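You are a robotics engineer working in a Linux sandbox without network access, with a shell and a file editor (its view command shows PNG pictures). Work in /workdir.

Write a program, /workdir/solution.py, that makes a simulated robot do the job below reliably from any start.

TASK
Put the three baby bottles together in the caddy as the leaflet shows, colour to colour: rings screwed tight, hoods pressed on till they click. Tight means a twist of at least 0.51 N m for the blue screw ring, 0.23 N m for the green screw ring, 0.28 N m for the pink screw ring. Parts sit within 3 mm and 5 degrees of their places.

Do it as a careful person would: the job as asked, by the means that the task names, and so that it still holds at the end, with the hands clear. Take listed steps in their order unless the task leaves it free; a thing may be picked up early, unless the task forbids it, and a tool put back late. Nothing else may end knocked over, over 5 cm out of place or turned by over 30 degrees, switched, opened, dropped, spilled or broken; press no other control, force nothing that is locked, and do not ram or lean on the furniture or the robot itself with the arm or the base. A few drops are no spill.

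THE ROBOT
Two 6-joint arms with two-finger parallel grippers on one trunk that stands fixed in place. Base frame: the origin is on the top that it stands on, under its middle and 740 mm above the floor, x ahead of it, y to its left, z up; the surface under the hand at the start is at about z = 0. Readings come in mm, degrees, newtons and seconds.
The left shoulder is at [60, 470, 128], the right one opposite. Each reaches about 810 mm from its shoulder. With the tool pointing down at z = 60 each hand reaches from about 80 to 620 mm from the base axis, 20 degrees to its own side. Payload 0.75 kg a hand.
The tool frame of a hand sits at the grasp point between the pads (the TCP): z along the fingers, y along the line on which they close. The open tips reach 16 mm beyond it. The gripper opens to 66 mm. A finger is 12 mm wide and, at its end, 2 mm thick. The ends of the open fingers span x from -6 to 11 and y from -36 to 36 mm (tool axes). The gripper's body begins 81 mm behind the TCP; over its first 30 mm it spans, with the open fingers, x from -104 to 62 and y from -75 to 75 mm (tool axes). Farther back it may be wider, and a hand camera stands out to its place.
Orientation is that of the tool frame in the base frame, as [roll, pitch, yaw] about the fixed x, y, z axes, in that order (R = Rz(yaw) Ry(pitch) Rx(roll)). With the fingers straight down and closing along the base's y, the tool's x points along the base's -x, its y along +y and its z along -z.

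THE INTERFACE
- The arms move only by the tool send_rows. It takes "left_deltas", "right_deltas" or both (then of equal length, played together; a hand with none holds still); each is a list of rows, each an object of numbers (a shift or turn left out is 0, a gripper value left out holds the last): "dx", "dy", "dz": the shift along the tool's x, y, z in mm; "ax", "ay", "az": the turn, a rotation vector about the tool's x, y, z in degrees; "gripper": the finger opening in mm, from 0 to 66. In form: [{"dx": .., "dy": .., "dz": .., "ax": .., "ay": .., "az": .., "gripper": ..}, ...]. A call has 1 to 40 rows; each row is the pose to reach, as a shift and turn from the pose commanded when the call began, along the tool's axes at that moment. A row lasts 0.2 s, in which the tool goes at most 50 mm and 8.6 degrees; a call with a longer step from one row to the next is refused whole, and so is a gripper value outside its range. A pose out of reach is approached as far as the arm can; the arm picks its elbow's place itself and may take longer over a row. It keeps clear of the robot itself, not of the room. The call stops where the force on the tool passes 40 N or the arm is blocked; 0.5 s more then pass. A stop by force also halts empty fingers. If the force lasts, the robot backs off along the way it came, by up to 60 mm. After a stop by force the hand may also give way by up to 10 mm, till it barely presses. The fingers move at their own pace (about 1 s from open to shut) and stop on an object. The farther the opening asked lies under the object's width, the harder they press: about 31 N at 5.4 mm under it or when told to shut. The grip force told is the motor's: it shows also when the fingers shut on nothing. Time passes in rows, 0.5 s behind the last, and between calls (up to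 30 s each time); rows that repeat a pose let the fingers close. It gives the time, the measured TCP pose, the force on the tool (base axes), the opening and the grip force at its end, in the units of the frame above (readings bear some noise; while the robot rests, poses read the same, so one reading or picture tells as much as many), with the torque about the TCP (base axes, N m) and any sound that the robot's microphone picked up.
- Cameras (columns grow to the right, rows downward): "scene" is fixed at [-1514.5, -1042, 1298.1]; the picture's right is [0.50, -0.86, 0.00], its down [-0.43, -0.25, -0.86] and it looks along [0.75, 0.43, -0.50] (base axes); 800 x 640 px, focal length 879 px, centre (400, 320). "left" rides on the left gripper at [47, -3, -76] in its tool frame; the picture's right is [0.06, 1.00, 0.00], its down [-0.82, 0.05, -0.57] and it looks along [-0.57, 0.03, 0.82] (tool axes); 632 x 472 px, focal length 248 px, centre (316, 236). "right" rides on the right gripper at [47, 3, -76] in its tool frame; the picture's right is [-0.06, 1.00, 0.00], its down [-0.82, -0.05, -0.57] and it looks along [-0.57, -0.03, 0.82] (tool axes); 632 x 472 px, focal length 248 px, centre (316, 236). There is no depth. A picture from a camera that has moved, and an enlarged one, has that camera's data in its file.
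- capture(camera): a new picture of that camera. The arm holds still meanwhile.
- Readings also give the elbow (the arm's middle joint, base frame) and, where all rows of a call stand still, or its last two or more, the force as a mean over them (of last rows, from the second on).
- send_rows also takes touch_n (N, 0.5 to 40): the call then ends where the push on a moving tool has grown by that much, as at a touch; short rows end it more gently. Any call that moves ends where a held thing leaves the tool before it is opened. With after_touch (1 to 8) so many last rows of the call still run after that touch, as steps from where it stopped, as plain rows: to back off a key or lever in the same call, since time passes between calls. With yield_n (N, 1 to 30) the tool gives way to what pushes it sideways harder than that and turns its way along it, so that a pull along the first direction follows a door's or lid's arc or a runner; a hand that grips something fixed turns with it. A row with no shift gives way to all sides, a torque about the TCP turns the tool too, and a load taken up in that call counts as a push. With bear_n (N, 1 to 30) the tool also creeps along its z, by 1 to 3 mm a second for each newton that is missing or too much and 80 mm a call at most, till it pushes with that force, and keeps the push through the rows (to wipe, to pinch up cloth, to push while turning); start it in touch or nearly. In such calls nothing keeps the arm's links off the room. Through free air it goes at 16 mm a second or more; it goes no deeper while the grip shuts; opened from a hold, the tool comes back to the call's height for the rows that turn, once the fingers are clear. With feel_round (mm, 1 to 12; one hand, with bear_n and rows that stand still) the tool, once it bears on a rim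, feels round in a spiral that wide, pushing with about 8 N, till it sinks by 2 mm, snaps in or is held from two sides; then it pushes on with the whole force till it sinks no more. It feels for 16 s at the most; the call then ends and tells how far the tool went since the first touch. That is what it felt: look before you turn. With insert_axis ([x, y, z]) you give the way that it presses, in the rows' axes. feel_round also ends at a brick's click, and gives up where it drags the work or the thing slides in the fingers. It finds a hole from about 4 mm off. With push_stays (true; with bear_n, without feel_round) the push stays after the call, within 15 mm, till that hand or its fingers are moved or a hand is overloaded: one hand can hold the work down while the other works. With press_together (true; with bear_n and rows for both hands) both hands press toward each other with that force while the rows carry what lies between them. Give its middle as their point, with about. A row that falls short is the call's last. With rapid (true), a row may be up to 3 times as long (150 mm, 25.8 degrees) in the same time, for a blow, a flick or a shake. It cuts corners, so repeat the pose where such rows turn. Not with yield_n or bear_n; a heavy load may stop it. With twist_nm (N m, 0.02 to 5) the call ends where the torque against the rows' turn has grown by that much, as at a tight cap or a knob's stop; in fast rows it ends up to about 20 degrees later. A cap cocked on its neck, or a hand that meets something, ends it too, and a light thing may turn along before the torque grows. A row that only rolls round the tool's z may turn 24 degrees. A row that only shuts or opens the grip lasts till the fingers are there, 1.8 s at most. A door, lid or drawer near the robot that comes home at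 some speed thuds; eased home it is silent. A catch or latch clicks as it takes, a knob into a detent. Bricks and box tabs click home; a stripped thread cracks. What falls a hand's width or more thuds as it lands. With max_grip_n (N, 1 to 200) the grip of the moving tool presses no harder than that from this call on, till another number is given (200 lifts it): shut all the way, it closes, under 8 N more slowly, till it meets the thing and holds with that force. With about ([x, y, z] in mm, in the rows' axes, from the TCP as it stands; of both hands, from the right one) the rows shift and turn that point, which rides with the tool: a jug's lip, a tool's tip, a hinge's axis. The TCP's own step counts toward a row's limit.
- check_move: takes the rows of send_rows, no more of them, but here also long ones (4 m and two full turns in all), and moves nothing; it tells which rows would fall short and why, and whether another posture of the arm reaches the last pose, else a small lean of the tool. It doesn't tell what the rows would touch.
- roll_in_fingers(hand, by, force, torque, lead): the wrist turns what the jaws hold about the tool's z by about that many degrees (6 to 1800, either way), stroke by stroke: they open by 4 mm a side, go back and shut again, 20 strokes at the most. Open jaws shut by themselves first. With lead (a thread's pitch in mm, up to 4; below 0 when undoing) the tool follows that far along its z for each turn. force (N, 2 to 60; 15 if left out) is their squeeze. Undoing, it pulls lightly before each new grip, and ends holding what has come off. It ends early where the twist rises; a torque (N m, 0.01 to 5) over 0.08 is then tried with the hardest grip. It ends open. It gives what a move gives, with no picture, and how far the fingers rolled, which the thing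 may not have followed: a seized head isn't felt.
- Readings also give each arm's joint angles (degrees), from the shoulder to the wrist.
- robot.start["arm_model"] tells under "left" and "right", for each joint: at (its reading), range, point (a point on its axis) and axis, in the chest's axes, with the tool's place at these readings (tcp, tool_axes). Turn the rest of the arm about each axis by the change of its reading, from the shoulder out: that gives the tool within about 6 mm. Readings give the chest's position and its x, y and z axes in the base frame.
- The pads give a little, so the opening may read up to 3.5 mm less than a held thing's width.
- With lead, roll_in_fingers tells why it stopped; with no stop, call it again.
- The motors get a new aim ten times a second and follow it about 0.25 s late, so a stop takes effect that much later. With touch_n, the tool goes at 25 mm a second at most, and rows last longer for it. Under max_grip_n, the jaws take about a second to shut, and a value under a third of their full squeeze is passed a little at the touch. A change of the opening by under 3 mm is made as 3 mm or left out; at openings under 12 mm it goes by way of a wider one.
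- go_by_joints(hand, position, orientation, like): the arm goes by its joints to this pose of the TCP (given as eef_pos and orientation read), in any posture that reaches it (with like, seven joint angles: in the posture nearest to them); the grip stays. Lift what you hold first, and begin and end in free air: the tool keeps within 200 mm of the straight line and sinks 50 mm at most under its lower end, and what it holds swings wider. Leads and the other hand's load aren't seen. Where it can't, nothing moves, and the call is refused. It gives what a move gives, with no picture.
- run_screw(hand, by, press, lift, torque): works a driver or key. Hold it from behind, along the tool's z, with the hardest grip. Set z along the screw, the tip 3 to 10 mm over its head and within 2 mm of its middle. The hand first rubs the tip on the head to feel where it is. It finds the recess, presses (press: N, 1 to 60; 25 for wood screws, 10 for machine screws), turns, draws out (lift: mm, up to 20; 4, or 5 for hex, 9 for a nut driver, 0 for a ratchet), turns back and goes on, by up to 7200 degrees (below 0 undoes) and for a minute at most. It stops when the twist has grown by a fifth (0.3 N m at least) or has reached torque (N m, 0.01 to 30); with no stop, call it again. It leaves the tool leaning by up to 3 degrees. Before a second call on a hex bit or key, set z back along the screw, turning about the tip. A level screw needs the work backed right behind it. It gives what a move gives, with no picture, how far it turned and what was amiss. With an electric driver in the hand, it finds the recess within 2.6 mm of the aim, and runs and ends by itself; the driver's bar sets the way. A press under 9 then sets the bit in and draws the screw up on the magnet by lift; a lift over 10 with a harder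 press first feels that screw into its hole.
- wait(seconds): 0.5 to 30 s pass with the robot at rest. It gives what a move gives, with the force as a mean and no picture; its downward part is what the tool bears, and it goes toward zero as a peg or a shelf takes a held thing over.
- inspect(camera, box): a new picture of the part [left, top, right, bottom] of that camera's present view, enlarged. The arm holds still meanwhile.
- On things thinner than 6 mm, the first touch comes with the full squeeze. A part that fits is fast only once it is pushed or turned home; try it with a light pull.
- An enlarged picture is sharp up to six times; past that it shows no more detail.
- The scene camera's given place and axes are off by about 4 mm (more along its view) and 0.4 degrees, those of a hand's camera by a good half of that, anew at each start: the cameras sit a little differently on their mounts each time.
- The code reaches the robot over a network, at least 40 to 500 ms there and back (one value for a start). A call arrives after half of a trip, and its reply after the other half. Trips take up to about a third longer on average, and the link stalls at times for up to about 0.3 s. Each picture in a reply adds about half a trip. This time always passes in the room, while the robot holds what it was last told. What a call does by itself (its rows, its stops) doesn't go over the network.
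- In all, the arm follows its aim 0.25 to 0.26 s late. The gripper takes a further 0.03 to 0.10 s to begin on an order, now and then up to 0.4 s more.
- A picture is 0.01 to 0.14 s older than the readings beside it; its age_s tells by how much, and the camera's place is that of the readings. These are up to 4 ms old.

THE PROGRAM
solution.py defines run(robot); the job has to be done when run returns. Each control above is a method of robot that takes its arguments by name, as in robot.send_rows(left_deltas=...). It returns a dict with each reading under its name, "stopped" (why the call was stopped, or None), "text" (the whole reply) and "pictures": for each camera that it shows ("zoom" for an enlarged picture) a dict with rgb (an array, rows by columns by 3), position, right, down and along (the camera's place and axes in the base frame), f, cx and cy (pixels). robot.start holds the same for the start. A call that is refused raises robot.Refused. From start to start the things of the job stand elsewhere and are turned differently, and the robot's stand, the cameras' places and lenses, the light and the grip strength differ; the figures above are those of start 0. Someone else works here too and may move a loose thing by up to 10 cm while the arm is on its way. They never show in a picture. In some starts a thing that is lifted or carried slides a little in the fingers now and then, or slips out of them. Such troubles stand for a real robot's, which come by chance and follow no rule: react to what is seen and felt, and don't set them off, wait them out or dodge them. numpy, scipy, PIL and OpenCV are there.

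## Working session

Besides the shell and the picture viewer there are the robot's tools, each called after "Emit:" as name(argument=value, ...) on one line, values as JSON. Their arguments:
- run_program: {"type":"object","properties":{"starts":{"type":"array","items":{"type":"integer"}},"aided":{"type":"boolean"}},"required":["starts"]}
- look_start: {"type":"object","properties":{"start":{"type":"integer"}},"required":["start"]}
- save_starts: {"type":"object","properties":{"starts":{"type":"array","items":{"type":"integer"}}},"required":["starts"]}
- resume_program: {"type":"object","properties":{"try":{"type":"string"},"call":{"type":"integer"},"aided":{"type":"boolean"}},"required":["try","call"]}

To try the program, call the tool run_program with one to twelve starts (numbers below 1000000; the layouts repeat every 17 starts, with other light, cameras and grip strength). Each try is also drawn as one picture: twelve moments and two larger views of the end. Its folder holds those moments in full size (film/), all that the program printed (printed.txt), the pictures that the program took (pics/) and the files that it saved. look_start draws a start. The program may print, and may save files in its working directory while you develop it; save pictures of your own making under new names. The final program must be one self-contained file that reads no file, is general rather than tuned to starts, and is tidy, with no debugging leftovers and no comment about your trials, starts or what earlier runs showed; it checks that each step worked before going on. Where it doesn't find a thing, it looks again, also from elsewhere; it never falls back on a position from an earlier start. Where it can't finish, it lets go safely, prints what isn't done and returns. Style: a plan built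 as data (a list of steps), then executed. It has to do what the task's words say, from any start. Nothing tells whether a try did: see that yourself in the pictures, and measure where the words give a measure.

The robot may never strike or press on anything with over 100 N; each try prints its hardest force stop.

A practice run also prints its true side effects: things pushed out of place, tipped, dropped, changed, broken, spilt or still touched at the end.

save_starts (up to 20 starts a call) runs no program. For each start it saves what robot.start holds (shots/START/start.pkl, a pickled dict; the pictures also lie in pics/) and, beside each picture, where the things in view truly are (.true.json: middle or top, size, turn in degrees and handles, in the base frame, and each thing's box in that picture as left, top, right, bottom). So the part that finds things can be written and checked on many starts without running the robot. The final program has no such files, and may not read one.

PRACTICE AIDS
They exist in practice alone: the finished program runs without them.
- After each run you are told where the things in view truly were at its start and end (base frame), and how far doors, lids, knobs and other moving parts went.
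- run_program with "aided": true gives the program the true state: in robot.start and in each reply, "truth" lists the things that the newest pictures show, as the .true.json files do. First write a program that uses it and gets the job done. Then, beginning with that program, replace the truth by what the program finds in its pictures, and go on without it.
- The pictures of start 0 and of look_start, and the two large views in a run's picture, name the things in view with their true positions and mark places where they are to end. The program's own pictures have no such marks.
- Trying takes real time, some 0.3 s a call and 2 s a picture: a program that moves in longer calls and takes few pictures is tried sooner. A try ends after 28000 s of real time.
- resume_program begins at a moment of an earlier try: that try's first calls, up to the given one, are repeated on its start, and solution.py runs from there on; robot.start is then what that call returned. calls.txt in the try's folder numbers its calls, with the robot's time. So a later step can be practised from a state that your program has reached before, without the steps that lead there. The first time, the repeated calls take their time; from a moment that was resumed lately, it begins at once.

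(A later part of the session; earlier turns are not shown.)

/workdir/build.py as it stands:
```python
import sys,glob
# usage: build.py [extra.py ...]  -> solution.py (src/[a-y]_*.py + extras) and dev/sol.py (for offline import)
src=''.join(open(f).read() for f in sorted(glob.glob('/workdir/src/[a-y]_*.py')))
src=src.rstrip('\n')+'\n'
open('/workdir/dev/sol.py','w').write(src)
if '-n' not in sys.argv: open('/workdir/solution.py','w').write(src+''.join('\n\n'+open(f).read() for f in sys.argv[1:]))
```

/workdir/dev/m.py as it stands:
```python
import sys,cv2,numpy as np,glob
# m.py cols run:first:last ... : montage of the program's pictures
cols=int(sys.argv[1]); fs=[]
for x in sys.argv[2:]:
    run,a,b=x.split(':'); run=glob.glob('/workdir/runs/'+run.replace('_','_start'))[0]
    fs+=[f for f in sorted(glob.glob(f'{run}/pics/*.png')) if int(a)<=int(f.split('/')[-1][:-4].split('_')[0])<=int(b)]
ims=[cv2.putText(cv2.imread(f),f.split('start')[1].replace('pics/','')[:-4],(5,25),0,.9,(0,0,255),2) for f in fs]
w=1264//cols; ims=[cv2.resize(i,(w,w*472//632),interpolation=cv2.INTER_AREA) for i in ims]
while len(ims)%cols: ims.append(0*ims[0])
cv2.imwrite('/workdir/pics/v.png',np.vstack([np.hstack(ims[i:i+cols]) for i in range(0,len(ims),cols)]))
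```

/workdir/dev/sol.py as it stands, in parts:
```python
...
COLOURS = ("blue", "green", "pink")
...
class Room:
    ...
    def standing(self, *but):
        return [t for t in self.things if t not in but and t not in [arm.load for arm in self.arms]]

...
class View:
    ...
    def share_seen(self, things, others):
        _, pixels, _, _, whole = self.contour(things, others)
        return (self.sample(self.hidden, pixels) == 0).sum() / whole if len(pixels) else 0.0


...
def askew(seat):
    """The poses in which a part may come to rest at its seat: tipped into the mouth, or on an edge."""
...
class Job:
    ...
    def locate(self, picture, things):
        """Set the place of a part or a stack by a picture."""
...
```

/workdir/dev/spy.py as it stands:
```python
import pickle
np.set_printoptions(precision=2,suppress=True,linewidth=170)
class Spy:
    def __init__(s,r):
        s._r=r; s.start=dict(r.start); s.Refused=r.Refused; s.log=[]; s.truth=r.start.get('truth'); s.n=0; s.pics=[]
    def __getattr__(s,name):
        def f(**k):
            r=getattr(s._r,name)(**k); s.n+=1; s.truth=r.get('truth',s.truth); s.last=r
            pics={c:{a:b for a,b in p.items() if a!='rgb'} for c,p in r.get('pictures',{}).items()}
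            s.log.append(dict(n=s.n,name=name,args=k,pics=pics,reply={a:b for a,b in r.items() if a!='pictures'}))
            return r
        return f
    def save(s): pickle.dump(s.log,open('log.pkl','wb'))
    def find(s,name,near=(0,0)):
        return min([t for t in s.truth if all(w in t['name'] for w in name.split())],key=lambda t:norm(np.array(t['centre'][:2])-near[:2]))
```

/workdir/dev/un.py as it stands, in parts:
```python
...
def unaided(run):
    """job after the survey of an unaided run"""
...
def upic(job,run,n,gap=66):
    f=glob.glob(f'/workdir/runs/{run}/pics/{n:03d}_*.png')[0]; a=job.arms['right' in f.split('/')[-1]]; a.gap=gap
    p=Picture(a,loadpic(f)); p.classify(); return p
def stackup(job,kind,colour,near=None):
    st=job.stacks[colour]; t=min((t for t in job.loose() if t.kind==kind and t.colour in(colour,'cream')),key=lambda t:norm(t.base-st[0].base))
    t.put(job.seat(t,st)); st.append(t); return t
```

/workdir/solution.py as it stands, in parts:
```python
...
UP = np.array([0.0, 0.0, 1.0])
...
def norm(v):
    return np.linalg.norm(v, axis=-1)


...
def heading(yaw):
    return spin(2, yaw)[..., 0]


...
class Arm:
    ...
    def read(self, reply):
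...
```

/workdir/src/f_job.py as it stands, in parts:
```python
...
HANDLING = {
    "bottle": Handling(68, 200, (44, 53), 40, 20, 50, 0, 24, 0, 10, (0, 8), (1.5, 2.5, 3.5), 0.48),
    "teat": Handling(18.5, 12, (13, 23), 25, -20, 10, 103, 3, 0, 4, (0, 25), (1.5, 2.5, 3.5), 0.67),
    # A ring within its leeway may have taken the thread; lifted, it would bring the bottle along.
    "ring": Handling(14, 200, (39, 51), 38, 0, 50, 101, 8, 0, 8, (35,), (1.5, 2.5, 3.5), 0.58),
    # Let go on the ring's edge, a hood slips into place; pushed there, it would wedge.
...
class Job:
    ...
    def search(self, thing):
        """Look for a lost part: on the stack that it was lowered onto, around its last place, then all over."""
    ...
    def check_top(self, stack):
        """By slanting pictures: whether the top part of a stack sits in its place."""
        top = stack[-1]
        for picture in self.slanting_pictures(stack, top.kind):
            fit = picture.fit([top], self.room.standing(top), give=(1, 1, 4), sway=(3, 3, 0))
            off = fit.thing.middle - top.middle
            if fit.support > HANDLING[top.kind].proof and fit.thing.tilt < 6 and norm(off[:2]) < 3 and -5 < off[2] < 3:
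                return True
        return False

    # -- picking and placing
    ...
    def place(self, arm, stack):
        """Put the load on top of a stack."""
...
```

View /workdir/pics/v.png

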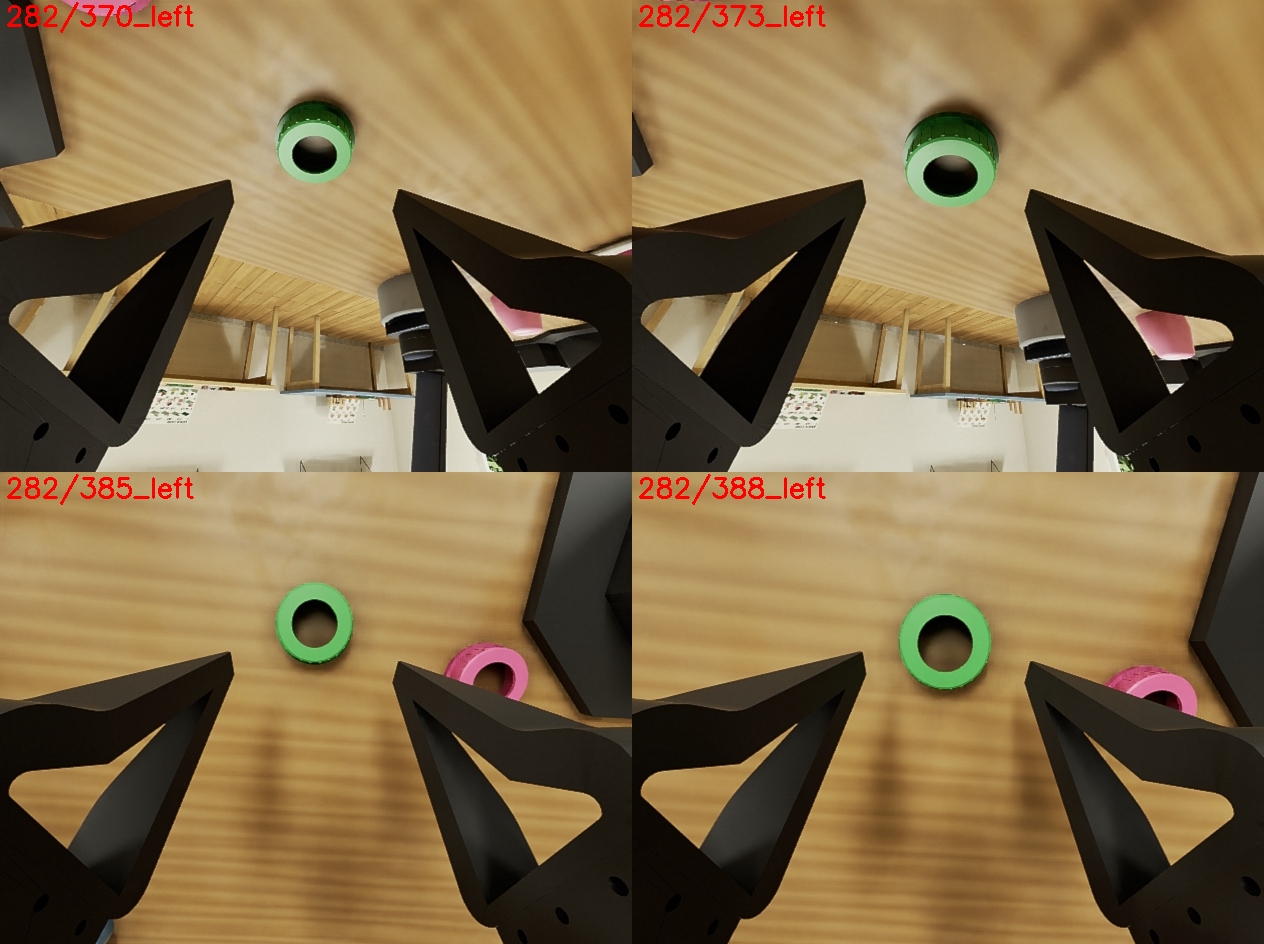

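Emit:
run_program(starts=[272,275,276,277,278,279])

```text
start 272: the program ran to its end; ended at 1096 s after 650 calls; force stops 0; side effects: none; picture: runs/072_start272/film.png
truly, at the start (base frame, mm): bottle caddy middle [179.0, 64.0, 17.0], turned -94.0 degrees; blue baby bottle middle [404.0, -413.0, 53.0], turned -61.0 degrees; bottle teat middle [111.0, 308.0, 20.0], turned -172.0 degrees; green baby bottle middle [567.0, -233.0, 53.0], turned -55.0 degrees; bottle teat middle [437.0, 55.0, 20.0], turned -22.0 degrees; pink baby bottle middle [398.0, -95.0, 53.0], turned 84.0 degrees; bottle teat middle [416.0, 457.0, 20.0], turned 168.0 degrees; blue screw ring middle [321.0, 123.0, 8.0], turned -83.0 degrees; blue bottle hood middle [328.0, -192.0, 26.0], turned 133.0 degrees; green screw ring middle [330.0, 293.0, 8.0], turned 136.0 degrees; green bottle hood middle [241.0, -318.0, 26.0], turned 53.0 degrees; pink screw ring middle [215.0, 333.0, 8.0], turned -87.0 degrees; pink bottle hood middle [88.0, -339.0, 26.0], turned -56.0 degrees; baby bottle leaflet middle [641.0, 96.0, 133.0], turned -94.0 degrees
truly, at the end (base frame, mm): bottle caddy middle [178.0, 74.0, 17.0], turned -95.0 degrees; blue baby bottle middle [184.0, 158.0, 63.0], turned -126.0 degrees; green baby bottle middle [179.0, 74.0, 63.0], turned -164.0 degrees; pink baby bottle middle [172.0, -10.0, 63.0], turned -63.0 degrees; blue screw ring middle [184.0, 158.0, 113.0], turned -67.0 degrees; blue bottle hood middle [184.0, 158.0, 135.0], turned 105.0 degrees; green screw ring middle [179.0, 74.0, 113.0], turned -46.0 degrees; green bottle hood middle [179.0, 74.0, 135.0], turned 29.0 degrees; pink screw ring middle [172.0, -10.0, 113.0], turned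 70.0 degrees; pink bottle hood middle [172.0, -10.0, 135.0], turned -146.0 degrees
all three bottles are put together

start 275: the program ran to its end; ended at 899 s after 601 calls; force stops 0; side effects: none; picture: runs/072_start275/film.png
truly, at the start (base frame, mm): bottle caddy middle [273.0, -8.0, 17.0], turned -1.0 degrees; blue baby bottle middle [278.0, -378.0, 53.0], turned 47.0 degrees; bottle teat middle [429.0, 282.0, 20.0], turned 145.0 degrees; green baby bottle middle [383.0, -159.0, 53.0], turned -60.0 degrees; bottle teat middle [219.0, 300.0, 20.0], turned 3.0 degrees; pink baby bottle middle [52.0, -313.0, 53.0], turned 37.0 degrees; bottle teat middle [175.0, 386.0, 20.0], turned -20.0 degrees; blue screw ring middle [417.0, 101.0, 8.0], turned -160.0 degrees; blue bottle hood middle [289.0, -166.0, 26.0], turned 155.0 degrees; green screw ring middle [284.0, 135.0, 8.0], turned 54.0 degrees; green bottle hood middle [365.0, -418.0, 26.0], turned 71.0 degrees; pink screw ring middle [328.0, 219.0, 8.0], turned 153.0 degrees; pink bottle hood middle [565.0, -250.0, 26.0], turned 148.0 degrees; baby bottle leaflet middle [611.0, 34.0, 133.0], turned -93.0 degrees
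truly, at the end (base frame, mm): bottle caddy middle [272.0, -11.0, 17.0], turned -2.0 degrees; blue baby bottle middle [188.0, -9.0, 63.0], turned -39.0 degrees; bottle teat middle [271.0, -11.0, 132.0], turned 125.0 degrees; green baby bottle middle [272.0, -11.0, 63.0], turned -129.0 degrees; bottle teat middle [188.0, -8.0, 132.0], turned -92.0 degrees; pink baby bottle middle [356.0, -14.0, 63.0], turned 170.0 degrees; bottle teat middle [356.0, -13.0, 132.0], turned -49.0 degrees; blue screw ring middle [188.0, -9.0, 113.0], turned -61.0 degrees; blue bottle hood middle [188.0, -9.0, 135.0], turned 166.0 degrees; green screw ring middle [272.0, -11.0, 113.0], turned 86.0 degrees; green bottle hood middle [272.0, -11.0, 135.0], turned -178.0 degrees; pink screw ring middle [356.0, -14.0, 113.0], turned 88.0 degrees; pink bottle hood middle [356.0, -14.0, 135.0], turned 40.0 degrees
all three bottles are put together

start 276: the program ran to its end; ended at 2159 s after 937 calls; force stops 1, the hardest at 40 N; side effects: none; picture: runs/072_start276/film.png
truly, at the start (base frame, mm): bottle caddy middle [331.0, 24.0, 17.0], turned 106.0 degrees; blue baby bottle middle [147.0, -326.0, 53.0], turned 75.0 degrees; bottle teat middle [344.0, 334.0, 20.0], turned -79.0 degrees; green baby bottle middle [152.0, -87.0, 53.0], turned -175.0 degrees; bottle teat middle [477.0, 420.0, 20.0], turned -10.0 degrees; pink baby bottle middle [490.0, -343.0, 53.0], turned -31.0 degrees; bottle teat middle [312.0, 245.0, 20.0], turned -55.0 degrees; blue screw ring middle [224.0, 227.0, 8.0], turned -160.0 degrees; blue bottle hood middle [413.0, -214.0, 26.0], turned -31.0 degrees; green screw ring middle [280.0, 494.0, 8.0], turned 19.0 degrees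; green bottle hood middle [302.0, -164.0, 26.0], turned 62.0 degrees; pink screw ring middle [204.0, 124.0, 8.0], turned 161.0 degrees; pink bottle hood middle [272.0, -244.0, 26.0], turned 4.0 degrees; baby bottle leaflet middle [554.0, 125.0, 133.0], turned -88.0 degrees
truly, at the end (base frame, mm): bottle caddy middle [325.0, 32.0, 17.0], turned 105.0 degrees; blue baby bottle middle [347.0, -50.0, 63.0], turned -105.0 degrees; bottle teat middle [450.0, -14.0, 24.0], turned 19.0 degrees; green baby bottle middle [432.0, 53.0, 24.0], turned -162.0 degrees; bottle teat middle [304.0, 114.0, 132.0], turned -175.0 degrees; pink baby bottle middle [303.0, 114.0, 63.0], turned -45.0 degrees; blue screw ring middle [347.0, -50.0, 113.0], turned -100.0 degrees; blue bottle hood middle [347.0, -50.0, 135.0], turned -11.0 degrees; green screw ring middle [446.0, 5.0, 24.0], turned 14.0 degrees; green bottle hood middle [181.0, 6.0, 26.0], turned 124.0 degrees; pink screw ring middle [303.0, 114.0, 113.0], turned -102.0 degrees; pink bottle hood middle [272.0, -244.0, 26.0], turned 4.0 degrees
press hood green: the left hand was stopped: stopped in row 3 (left hand): the force on the tool passed its limit at 40 N (the readings are from after the stop); the commanded pose is now the measured one
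press hood green: the hood does not sit in its place
press hood green: the green cup is not where it was
press hood green: the green cup is not where it was
press hood green: the green cup is not where it was
press hood green: the green cup is not where it was
press hood green: the green cup is not where it was
press hood green: the green cup is not where it was
press hood green: the green cup is not where it was
press hood green: the green cup is not where it was
press hood green: the green cup is not where it was
press hood green: the green cup is not where it was
not done: press hood green, put hood pink, press hood pink

start 277: the program ran to its end; ended at 1060 s after 617 calls; force stops 0; side effects: none; picture: runs/072_start277/film.png
truly, at the start (base frame, mm): bottle caddy middle [326.0, 41.0, 17.0], turned -92.0 degrees; blue baby bottle middle [443.0, -196.0, 53.0], turned 68.0 degrees; bottle teat middle [213.0, 8.0, 20.0], turned 43.0 degrees; green baby bottle middle [381.0, -305.0, 53.0], turned -104.0 degrees; bottle teat middle [279.0, 407.0, 20.0], turned 153.0 degrees; pink baby bottle middle [383.0, -416.0, 53.0], turned -57.0 degrees; bottle teat middle [358.0, 469.0, 20.0], turned 51.0 degrees; blue screw ring middle [112.0, 52.0, 8.0], turned -160.0 degrees; blue bottle hood middle [229.0, -108.0, 26.0], turned -173.0 degrees; green screw ring middle [442.0, 78.0, 8.0], turned -13.0 degrees; green bottle hood middle [180.0, -191.0, 26.0], turned 43.0 degrees; pink screw ring middle [425.0, 314.0, 8.0], turned -177.0 degrees; pink bottle hood middle [293.0, -210.0, 26.0], turned 145.0 degrees; baby bottle leaflet middle [621.0, 123.0, 133.0], turned -100.0 degrees
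truly, at the end (base frame, mm): bottle caddy middle [322.0, 44.0, 17.0], turned -93.0 degrees; blue baby bottle middle [326.0, 128.0, 63.0], turned -40.0 degrees; green baby bottle middle [322.0, 45.0, 63.0], turned 168.0 degrees; pink baby bottle middle [316.0, -40.0, 63.0], turned -120.0 degrees; bottle teat middle [317.0, -41.0, 132.0], turned -61.0 degrees; blue screw ring middle [326.0, 128.0, 113.0], turned -105.0 degrees; blue bottle hood middle [326.0, 128.0, 135.0], turned -154.0 degrees; green screw ring middle [322.0, 45.0, 113.0], turned 21.0 degrees; green bottle hood middle [322.0, 45.0, 135.0], turned 34.0 degrees; pink screw ring middle [316.0, -40.0, 113.0], turned 134.0 degrees; pink bottle hood middle [316.0, -40.0, 135.0], turned 160.0 degrees
put teat pink: the teat is not where it was
all three bottles are put together

start 278: the program ran to its end; ended at 1094 s after 641 calls; force stops 0; side effects: none; picture: runs/072_start278/film.png
truly, at the start (base frame, mm): bottle caddy middle [195.0, 26.0, 17.0], turned -13.0 degrees; blue baby bottle middle [288.0, -187.0, 53.0], turned 160.0 degrees; bottle teat middle [97.0, 305.0, 20.0], turned -95.0 degrees; green baby bottle middle [322.0, -86.0, 53.0], turned -101.0 degrees; bottle teat middle [432.0, 434.0, 20.0], turned -22.0 degrees; pink baby bottle middle [230.0, -85.0, 53.0], turned 168.0 degrees; bottle teat middle [115.0, 141.0, 20.0], turned -78.0 degrees; blue screw ring middle [344.0, 363.0, 8.0], turned -40.0 degrees; blue bottle hood middle [197.0, 143.0, 26.0], turned 103.0 degrees; green screw ring middle [369.0, 124.0, 8.0], turned -7.0 degrees; green bottle hood middle [152.0, -266.0, 26.0], turned 47.0 degrees; pink screw ring middle [287.0, 169.0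, 8.0], turned 9.0 degrees; pink bottle hood middle [108.0, -149.0, 26.0], turned 94.0 degrees; baby bottle leaflet middle [575.0, 49.0, 133.0], turned -101.0 degrees
truly, at the end (base frame, mm): bottle caddy middle [227.0, 26.0, 17.0], turned -29.0 degrees; blue baby bottle middle [153.0, 67.0, 63.0], turned 151.0 degrees; green baby bottle middle [228.0, 27.0, 63.0], turned 145.0 degrees; bottle teat middle [301.0, -15.0, 132.0], turned 84.0 degrees; pink baby bottle middle [301.0, -15.0, 63.0], turned 38.0 degrees; blue screw ring middle [153.0, 67.0, 113.0], turned 108.0 degrees; blue bottle hood middle [153.0, 67.0, 135.0], turned 103.0 degrees; green screw ring middle [228.0, 27.0, 113.0], turned 23.0 degrees; green bottle hood middle [228.0, 27.0, 135.0], turned 25.0 degrees; pink screw ring middle [301.0, -15.0, 113.0], turned 10.0 degrees; pink bottle hood middle [301.0, -15.0, 135.0], turned 72.0 degrees
all three bottles are put together

start 279: the program ran to its end; ended at 1100 s after 650 calls; force stops 0; side effects: none; picture: runs/072_start279/film.png
truly, at the start (base frame, mm): bottle caddy middle [318.0, -127.0, 17.0], turned -98.0 degrees; blue baby bottle middle [273.0, -349.0, 53.0], turned -130.0 degrees; bottle teat middle [202.0, -137.0, 20.0], turned -96.0 degrees; green baby bottle middle [382.0, -330.0, 53.0], turned -47.0 degrees; bottle teat middle [436.0, -170.0, 20.0], turned 169.0 degrees; pink baby bottle middle [309.0, -522.0, 53.0], turned -141.0 degrees; bottle teat middle [217.0, 272.0, 20.0], turned 105.0 degrees; blue screw ring middle [252.0, 187.0, 8.0], turned 19.0 degrees; blue bottle hood middle [434.0, -480.0, 26.0], turned -73.0 degrees; green screw ring middle [159.0, -11.0, 8.0], turned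 -118.0 degrees; green bottle hood middle [224.0, -466.0, 26.0], turned 111.0 degrees; pink screw ring middle [449.0, 172.0, 8.0], turned -169.0 degrees; pink bottle hood middle [69.0, -232.0, 26.0], turned 123.0 degrees; baby bottle leaflet middle [622.0, -141.0, 133.0], turned -85.0 degrees
truly, at the end (base frame, mm): bottle caddy middle [313.0, -132.0, 17.0], turned -98.0 degrees; blue baby bottle middle [324.0, -48.0, 63.0], turned 113.0 degrees; green baby bottle middle [312.0, -132.0, 63.0], turned 173.0 degrees; bottle teat middle [312.0, -131.0, 132.0], turned 70.0 degrees; pink baby bottle middle [302.0, -216.0, 63.0], turned 83.0 degrees; blue screw ring middle [324.0, -48.0, 113.0], turned 171.0 degrees; blue bottle hood middle [324.0, -48.0, 135.0], turned -38.0 degrees; green screw ring middle [312.0, -132.0, 113.0], turned -111.0 degrees; green bottle hood middle [312.0, -132.0, 135.0], turned 70.0 degrees; pink screw ring middle [302.0, -216.0, 113.0], turned -128.0 degrees; pink bottle hood middle [302.0, -216.0, 135.0], turned 64.0 degrees
all three bottles are put together
```

```bash
cd /workdir; d=runs/072_start276; ls $d/pics | grep png | awk -F_ '$1>=560' | tr '\n' ' '; python3 - <<'E'
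L=[l.split() for l in open(f'/workdir/runs/072_start276/calls.txt')]
g=[i for i,l in enumerate(L) if l[-1]=='go_by_joints'][2:]
print([L[i][0] for i in g])
i=g[0]; print(' '.join(f"{l[0]}:{l[1]}:{l[-1][:4]}" for l in L[max(i-45,0):i+75]))
caps=[l[0] for l in L if l[-1]=='capture']
import glob
ps=sorted(int(f.split('/')[-1].split('_')[0]) for f in glob.glob('/workdir/runs/072_start276/pics/*.png'))[3:]
print([(c,p) for c,p in zip(caps,ps) if int(c)>L.index(L[i])-50][:24])
E
```

```text
562_right.png 571_right.png 583_right.png 586_right.png 589_right.png 594_left.png 613_left.png 617_left.png 620_left.png 626_left.png 630_left.png 633_left.png 636_left.png 640_left.png 648_left.png 653_left.png 662_left.png 667_left.png 670_left.png 676_right.png 679_right.png 688_right.png 692_right.png 701_right.png 705_right.png 708_right.png 711_right.png 714_right.png 717_right.png 725_right.png 730_right.png 739_right.png 742_right.png 745_right.png 748_right.png 752_right.png 758_left.png 761_left.png 769_left.png 773_left.png 783_left.png 786_left.png 789_left.png 793_left.png 797_left.png 803_right.png 806_right.png 814_right.png 819_right.png 828_right.png 831_right.png 834_right.png 837_right.png 844_left.png 847_left.png 855_left.png 859_left.png 868_left.png 876_right.png 879_right.png 887_right.png 892_right.png 901_right.png 904_right.png 907_right.png 911_right.png 914_right.png 921_left.png 924_left.png 932_left.png 936_left.png 945_left.png 948_left.png 953_left.png 956_left.png 959_left.png 962_left.png 972_left.png 976_left.png 986_left.png 989_left.png 993_left.png 997_left.png ['558']
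513:889.3:send 514:890.6:send 515:891.8:send 516:893.6:send 517:895.3:send 518:896.8:chec 519:901.1:send 520:901.3:capt 521:903.0:send 522:904.1:send 523:906.2:send 524:907.3:send 525:908.4:send 526:909.9:send 527:911.1:send 528:912.6:send 529:914.4:send 530:915.0:chec 531:918.8:send 532:919.0:capt 533:919.5:chec 534:920.8:send 535:921.0:capt 536:922.1:chec 537:925.6:send 538:925.8:capt 539:926.5:chec 540:931.2:send 541:931.5:chec 542:935.7:send 543:935.9:capt 544:941.1:send 545:942.6:send 546:943.8:send 547:944.9:send 548:946.1:send 549:947.6:send 550:948.9:send 551:950.2:send 552:951.5:send 553:952.9:send 554:954.2:send 555:955.3:send 556:957.0:send 557:958.7:send 558:959.7:go_b 559:959.9:chec 560:963.6:send 561:963.8:capt 562:964.9:chec 563:969.6:send 564:970.8:send 565:971.0:capt 566:971.5:chec 567:972.6:send 568:972.8:capt 569:974.3:send 570:975.2:send 571:977.0:send 572:977.2:chec 573:978.5:send 574:978.7:capt 575:981.8:chec 576:986.8:send 577:987.9:send 578:988.1:capt 579:990.4:chec 580:991.5:send 581:991.8:capt 582:995.0:chec 583:997.7:send 584:997.9:capt 585:999.4:send 586:1000.7:send 587:1000.9:capt 588:1002.4:send 589:1003.7:send 590:1004.8:send 591:1006.6:send 592:1008.3:send 593:1009.2:chec 594:1011.3:send 595:1011.5:capt 596:1028.3:send 597:1030.1:send 598:1030.9:chec 599:1034.9:send 600:1035.1:capt 601:1036.5:send 602:1038.0:send 603:1039.6:send 604:1040.9:send 605:1042.2:send 606:1044.1:send 607:1045.1:chec 608:1049.5:send 609:1049.7:capt 610:1071.5:chec 611:1076.2:send 612:1077.4:send 613:1077.6:capt 614:1080.3:chec 615:1084.9:send 616:1085.1:capt 617:1105.1:chec 618:1109.8:send 619:1111.0:chec 620:1115.7:send 621:1118.2:send 622:1118.4:capt 623:1119.8:send 624:1121.1:send 625:1121.3:capt 626:1122.7:send 627:1124.0:send 628:1125.3:send 629:1126.9:send 630:1128.6:send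 631:1129.5:chec 632:1132.8:send
[('509', 559), ('512', 562), ('520', 571), ('532', 583), ('535', 586), ('538', 589), ('543', 594), ('561', 613), ('565', 617), ('568', 620), ('574', 626), ('578', 630), ('581', 633), ('584', 636), ('587', 640), ('595', 648), ('600', 653), ('609', 662), ('613', 667), ('616', 670), ('622', 676), ('625', 679), ('633', 688), ('637', 692)]
```

View /workdir/runs/072_start276/film.png

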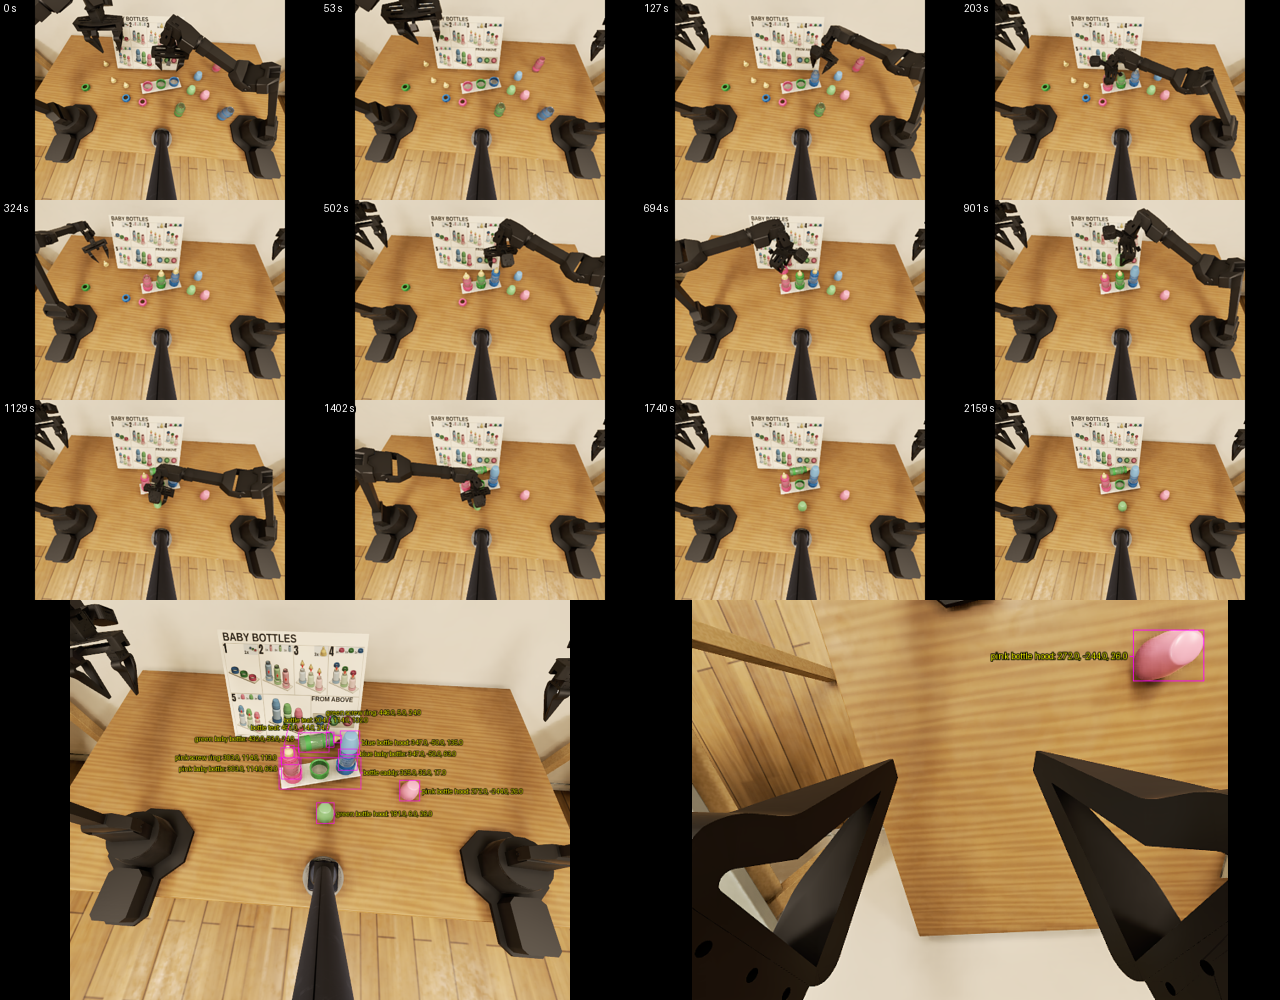

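```bash
cd /workdir; python3 dev/m.py 3 072_276:571:653
```

```text
(no output)
```

View /workdir/pics/v.png

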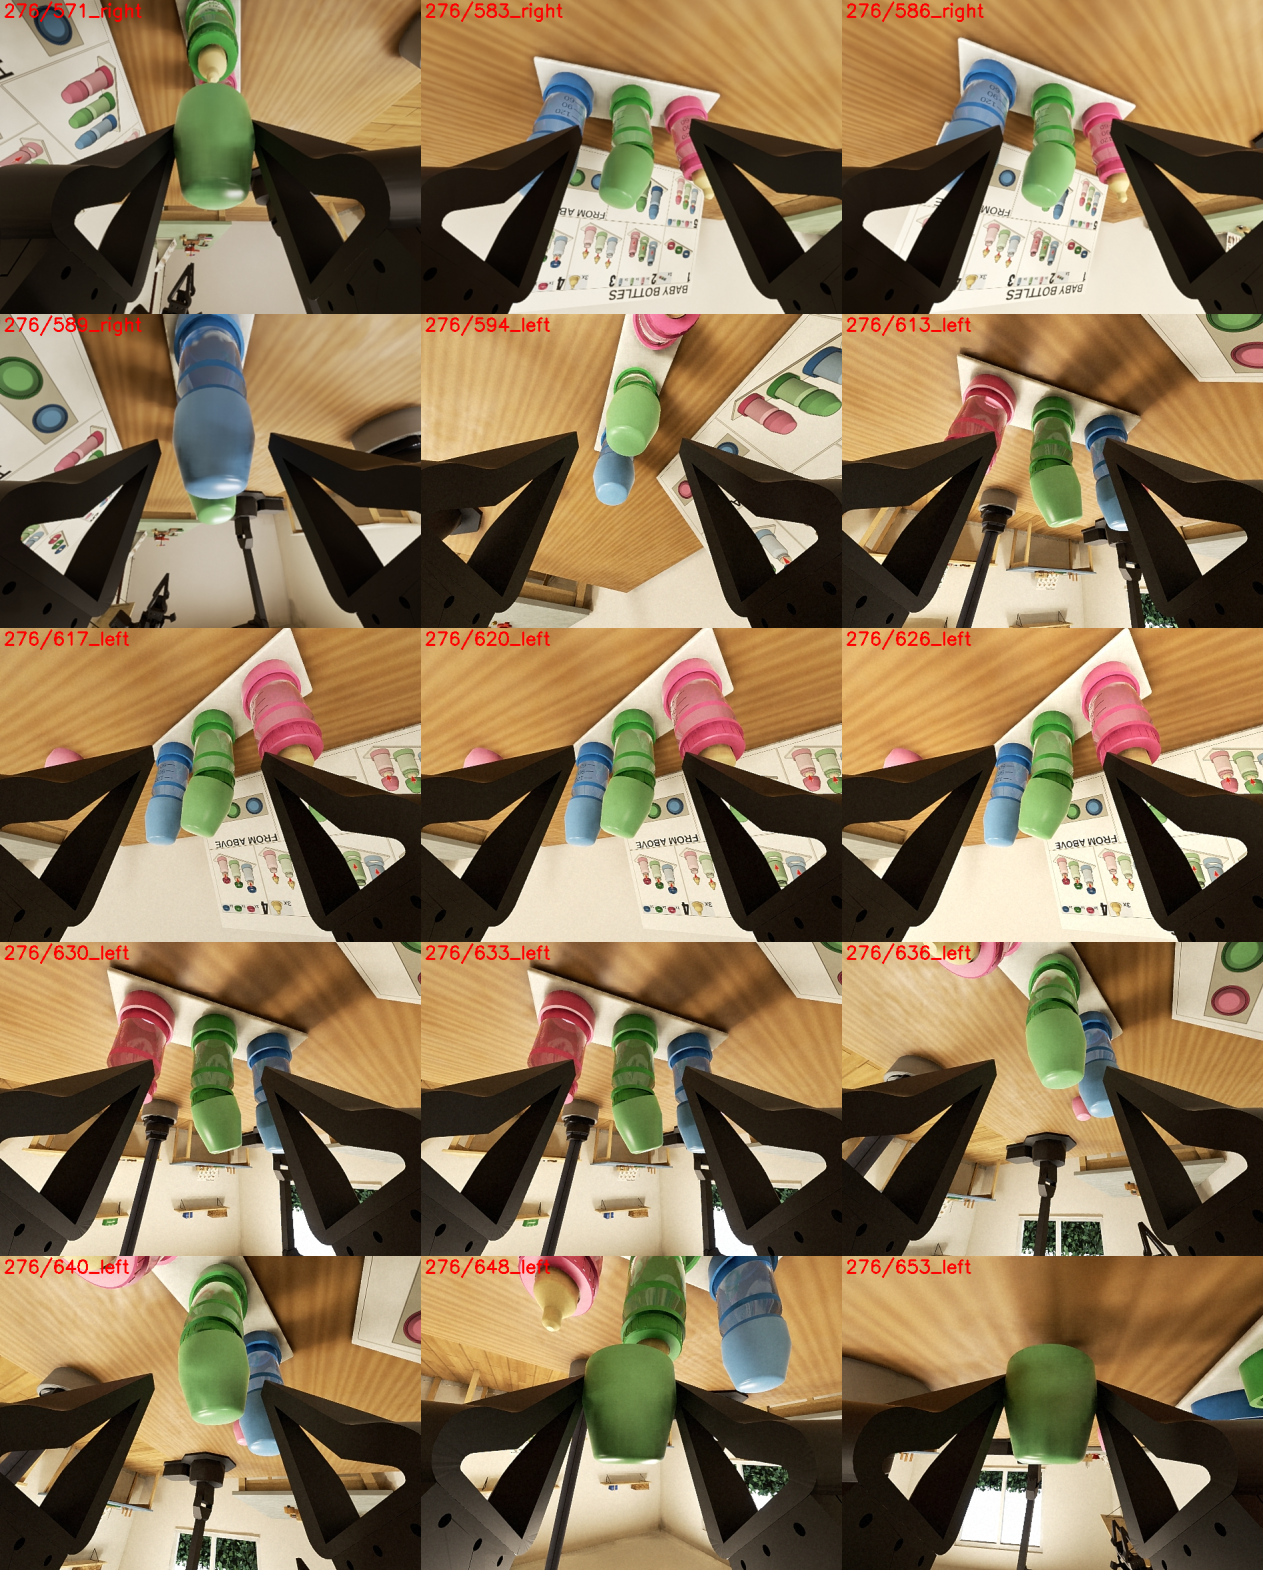

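Emit:
save_starts(starts=[276])

```text
shots/276: start.pkl, pics/000_scene.true.json, pics/000_right.true.json, pics/000_left.true.json
```

```bash
cd /workdir; cat > dev/t53.py <<'E'
import re,glob,sys,numpy as np
num=lambda s:[float(x) for x in re.findall(r'-?\d+\.?\d*',s)]
R={}
for f in sorted(glob.glob('/workdir/runs/0[567]*/printed.txt')):
    for l in open(f):
        m=re.search(r'\[(\d+)\] fit (\w+) check_top sup (\S+) seen (\S+) d \[([^\]]*)\] .* tilt (\S+) \| \[([^\]]*)\] yaw \S+ tilt (\d+)',l)
        if m: R.setdefault(m.group(2),[]).append((float(m.group(3)),float(m.group(4)),float(m.group(6)),num(m.group(5))[2],int(m.group(8)),f.split('/')[-2][:3]+f.split('start')[1].split('/')[0].rjust(4),int(m.group(1))))
for k,v in R.items():
    ok=np.array([x[:4] for x in v if x[4]<=3]); print(k,len(ok),'sup',np.percentile(ok[:,0],[0,2,5,10,50]).round(2),'seen',np.percentile(ok[:,1],[0,2,5,10,50]).round(2),'tilt',np.percentile(ok[:,2],[50,90,98,100]).round(1),'dz',np.percentile(ok[:,3],[0,50,98,100]).round(1))
    print('  low:',[x for x in v if x[4]<=3 and (x[0]<.62 or x[1]<.55)][:10])
    if k in('hood','ring'): print('  askew:',[x for x in v if x[4]>3])
E
python3 dev/t53.py; sed -n '/def viewpoint/,/def screwing/p' src/f_job.py; sed -n '/^def askew/,/^def level/p' src/f_job.py; grep -h " press -" runs/070*/printed.txt | grep snap | cut -c1-110
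```

```text
bottle 84 sup [0.57 0.58 0.59 0.61 0.74] seen [0.7  0.7  0.7  0.7  0.71] tilt [0.8 1.6 2.  2.3] dz [-1.6  0.2  1.5  1.7]
  low: [(0.57, 0.71, 0.7, 0.9, 0, '050 148', 117), (0.57, 0.71, 0.1, 0.7, 0, '051 141', 139), (0.59, 0.72, 1.6, 0.9, 0, '051 143', 137), (0.61, 0.72, 1.1, 1.1, 0, '051 145', 135), (0.61, 0.71, 0.5, -0.3, 0, '051 146', 81), (0.61, 0.71, 1.1, 0.0, 0, '051 146', 106), (0.61, 0.72, 0.8, 0.6, 0, '051 147', 111), (0.61, 0.71, 0.9, -0.4, 0, '051 159', 107), (0.58, 0.71, 1.0, -1.1, 0, '051 159', 134), (0.61, 0.72, 0.7, 1.0, 0, '055 150', 131)]
teat 88 sup [0.6  0.69 0.71 0.74 0.86] seen [0.77 0.84 0.86 0.91 0.93] tilt [0.7 1.7 2.5 3.5] dz [-1.1  0.3  1.9  3.2]
  low: [(0.6, 0.92, 0.3, -0.3, 0, '050 137', 161)]
ring 141 sup [0.71 0.77 0.79 0.81 0.89] seen [0.58 0.76 0.76 0.76 0.78] tilt [0.6 1.4 1.9 2.7] dz [-2.1 -0.2  0.8  1.2]
  low: []
  askew: []
hood 132 sup [0.62 0.69 0.71 0.73 0.79] seen [1. 1. 1. 1. 1.] tilt [3.2 4.3 4.7 5.5] dz [-3.9 -0.8  1.5  1.9]
  low: []
  askew: [(0.47, 0.98, 3.7, -4.2, 20, '063 217', 545), (0.63, 1.0, 3.8, 5.6, 20, '064 217', 563), (0.39, 1.0, 3.1, -3.0, 20, '064 217', 566), (0.38, 0.98, 3.7, -2.8, 20, '064 217', 569), (0.61, 1.0, 3.9, 5.6, 20, '065 217', 563), (0.4, 1.0, 3.6, -2.9, 20, '065 217', 566), (0.39, 1.0, 3.7, -3.0, 20, '065 217', 569)]
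    def viewpoint(self, handiest, point, distance, leans, unlike=()):
        """An arm and a near posture to look at a point, from another side than the given places."""
        R = pointing(YAWS[:, None], np.array(leans))
        for arm in (handiest, self.room.other(handiest)):
            p = point - R @ (arm.mount[0] + distance * arm.mount[1][:, 2])
            q, ease = arm.solve(p, R), self.room.ease(arm, [(p, R)])
            eyes = unit((p + R @ arm.mount[0] - point)[..., :2])
            alike = sum(np.maximum(80 - angle_between(eyes, unit((eye - point)[:2])), 0) for eye in unlike)
            worth = ease - 0.1 * norm(q - arm.q) - 0.5 * alike + self.whim(*ease.shape)
            if ease.max() > CRAMPED:
                return arm, q[ease > CRAMPED][np.argmax(worth[ease > CRAMPED])]
        raise Trouble("there is no place to look from")

    def pressing(self, stack):
        """The arm, yaw and lean with which to press on a stack."""
        poses = lambda lean: [poking(stack[-1], YAWS, lean, height) for height in (0, 40)]
        options = [(arm, lean, self.room.ease(arm, poses(lean), skip=stack))
                   for arm, lean in product(self.room.arms, LEANS)]
        arm, lean, ease = max(options, key=lambda option: option[2].max() - 0.2 * abs(option[1])
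                              - 0.03 * norm(stack[0].base - option[0].shoulder))
        return arm, self.best_yaw(arm, ease, poses(lean)[1]), lean

    def screwing(self, stack, ways):
def askew(seat):
    """The poses in which a part may come to rest at its seat: tipped into the mouth, or on an edge."""
    teat = seat.kind == "teat"
    for tilt in range(0, 91, 15) if teat else (0, 7, 14, 21):
        back = np.interp(tilt, (0, 15, 90), (0, 4, 6)) * teat
        lift = np.interp(tilt, (45, 90), (0, 14)) if teat else 0.6 * seat.radius * np.sin(np.radians(tilt))
        for yaw in range(0, 360, 20) if tilt else [0]:
            yield seat.moved(lift * UP - back * heading(yaw), turn(tilt * heading(yaw + 90)), seat.base)


def level_jaws(ease, R):
  [601] press -10.0 F [ 5.4  5.5 21.8] at [ 402.  -215.1  176.6] snap
  [638] press -28.0 F [-7.7 -7.3 17.4] at [ 408.9 -132.7  176.6] snap
  [678] press -34.0 F [-10.  -11.6  14.3] at [413.2 -54.3 176.4] snap
  [547] press -34.0 F [-5.6 -6.3 18.4] at [352.2 -88.1 175.8] snap
  [583] press -10.0 F [ 4.3  5.7 21.4] at [269.3 -88.4 176.2] snap
  [620] press -10.0 F [ 2.6  8.7 24.3] at [187.4 -91.2 176.2] snap
  [610] press -10.0 F [ 4.4  5.9 23. ] at [ 323.9 -142.8  176.6] snap
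  [650] press -34.0 F [ 3.   8.2 25.5] at [311.9 -60.9 176.7] snap
  [695] press -34.0 F [ 1.3 -1.2 23.4] at [311.7  25.  176. ] snap
  [521] press -34.0 F [ 2.3 -5.4 25.2] at [341.3  52.7 176.4] snap
  [562] press -34.0 F [-0.9 -0.9 20.3] at [333.6 -37.2 176.9] snap
  [607] press -34.0 F [ 0.   0.3 23.4] at [ 328.4 -114.6  176.5] snap
  [530] press -10.0 F [ 3.6 -7.7 23.4] at [319.7  41.  176.7] snap
  [571] press -34.0 F [-5.5 -6.4 16.2] at [322.7 -42.  175.4] snap
  [606] press -16.0 F [ 4.6  5.5 26.7] at [ 327.3 -120.6  175.2] snap
```

```bash
cd /workdir; python3 build.py -n; cat > /tmp/t54.py <<'E'
import sys; sys.path.insert(0,'/workdir/dev')
from un import *
run='072_start276'
job=unaided(run)
for k in ('bottle','teat','ring'):
    for c in COLOURS:
        t=stackup(job,k,c)
        if k=='ring': t.base[2]-=6
for c in COLOURS[:2]: stackup(job,'hood',c)
for c,d in (('blue',(347,-50)),('green',(325,32)),('pink',(303,114))): print(c,job.stacks[c][0].base,d)
st=job.stacks['green']; top=st[-1]
for n in (583,586,589,594,613,617,630):
    p=upic(job,run,n)
    try:
        f=p.fit(st,job.room.standing(*st),give=(6,6,1.5),sway=(.2,.2,5)); print(n,'locate',round(f.support,2),round(f.seen,2),(f.thing.base-st[0].base).round(1)); job.locate(p,st)
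    except Trouble as e: print(e)
    fit=p.fit([top],job.room.standing(top),give=(1,1,4),sway=(3,3,0))
    print('   top',round(fit.support,2),round(fit.seen,2),round(fit.thing.tilt,1),(fit.thing.middle-top.middle).round(1),'share',round(p.share_seen([top],job.room.standing(top)),2))
    A=[p.fit([a],job.room.standing(top),give=(1,1,1),sway=(2,2,2)) for a in askew(top)]
    b=max(A,key=lambda f:f.support); print('   askew',round(b.support,2),round(b.thing.tilt))
E
time python3 /tmp/t54.py
```

```text
blue [352.3 -61.8  10. ] (347, -50)
green [329.8  19.1  10. ] (325, 32)
pink [307.3 100.   10. ] (303, 114)
583 locate 0.46 1.0 [-6.7  8.2  0.1]
   top 0.4 0.99 2.8 [ 1.3 -1.6 -4.1] share 1.0
   askew 0.73 20
586 locate 0.47 1.0 [-0.3 -0.2  0.2]
   top 0.33 1.0 2.9 [ 0.1 -0.2 -3.6] share 1.0
   askew 0.77 19
589 locate 0.51 0.26 [-5.1 -0.6  2.5]
   top 0.6 0.5 3.9 [-0.1 -0.4  2.5] share 0.48
   askew 0.72 13
594 locate 0.46 1.0 [ 7.  -2.4  0.4]
   top 0.46 1.0 1.3 [-0.2 -1.   1.4] share 1.0
   askew 0.75 20
613 locate 0.58 1.0 [-0.2  2.9  1.4]
   top 0.38 1.0 3.3 [-0.2  0.4 -2.2] share 1.0
   askew 0.77 16
617 locate 0.55 1.0 [-1.3 -0.8  1.8]
   top 0.4 1.0 4.0 [-0.   0.9 -1.3] share 1.0
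   askew 0.72 16
630 locate 0.51 1.0 [0.8 0.4 0.1]
   top 0.35 1.0 3.6 [-0.1  0.3 -2.7] share 1.0
   askew 0.72 20
real	0m28.725s
user	0m30.664s
sys	0m0.378s
```

```bash
cd /workdir; cp -r src keep/src071; cat > /tmp/e3.py <<'E'
import sys; sys.path.insert(0,'dev'); from ed import *
f='f_job.py'
sub(f,'''        """By slanting pictures: whether the top part of a stack sits in its place."""
        top = stack[-1]
''','''        """Whether the top part of a stack sits in its place, by most of the pictures that show it."""
        top, votes = stack[-1], 0
        enough = 2 if top.kind == "hood" else 1     # a hood that is pressed on askew would wedge
''')
sub(f,'''            if fit.support > HANDLING[top.kind].proof and fit.thing.tilt < 6 and norm(off[:2]) < 3 and -5 < off[2] < 3:
                return True
        return False
''','''            straight = fit.thing.tilt < 6 and norm(off[:2]) < 3 and -5 < off[2] < 3
            if fit.seen > 0.55:
                votes += 1 if straight and fit.support > HANDLING[top.kind].proof else -1
            if votes == enough:
                break
        return votes > 0
''')
E
python3 /tmp/e3.py; cat > /tmp/x.py <<'E'
PLAN=[("look_around",),("make_room",)]+[("put","bottle",c) for c in COLOURS]+[("put","teat","green"),("put","ring","green"),("tighten","ring","green"),("skew",),("put","hood","green"),("skew",),("put","hood","green"),("press","hood","green")]
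TRIES=5
OFF=[0*UP]
def skew(s):
    st=s.stacks['green']; OFF[0]=6.5*heading(np.random.default_rng(int(abs(st[0].base[0]*1000))).uniform(0,360)); print('SKEW',OFF[0])
    if st[-1].kind=='hood':
        h=st.pop(); h.under=list(st)
Job.skew=skew
_pa,_lg=Job.poses_at,Job.let_go
def poses_at(s,arm,goal,under,yaw=None):
    y,(p,R),over=_pa(s,arm,goal,under,yaw)
    if goal.kind=='hood' and under: p=p+OFF[0]
    return y,(p,R),over
def let_go(s,arm,place):
    if place.kind=='hood' and place.base[2]>50: OFF[0]=0*UP
    return _lg(s,arm,place)
Job.poses_at,Job.let_go=poses_at,let_go
PAD=0
E
sed -i 's/^PAD=0$//' /tmp/x.py; python3 build.py dev/spy.py dev/h1.py /tmp/x.py; python3 -c "import ast;ast.parse(open('solution.py').read())"; sed -n '/def check_top/,/return votes/p' src/f_job.py
```

```text
    def check_top(self, stack):
        """Whether the top part of a stack sits in its place, by most of the pictures that show it."""
        top, votes = stack[-1], 0
        enough = 2 if top.kind == "hood" else 1     # a hood that is pressed on askew would wedge
        for picture in self.slanting_pictures(stack, top.kind):
            fit = picture.fit([top], self.room.standing(top), give=(1, 1, 4), sway=(3, 3, 0))
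            off = fit.thing.middle - top.middle
            straight = fit.thing.tilt < 6 and norm(off[:2]) < 3 and -5 < off[2] < 3
            if fit.seen > 0.55:
                votes += 1 if straight and fit.support > HANDLING[top.kind].proof else -1
            if votes == enough:
                break
        return votes > 0
```

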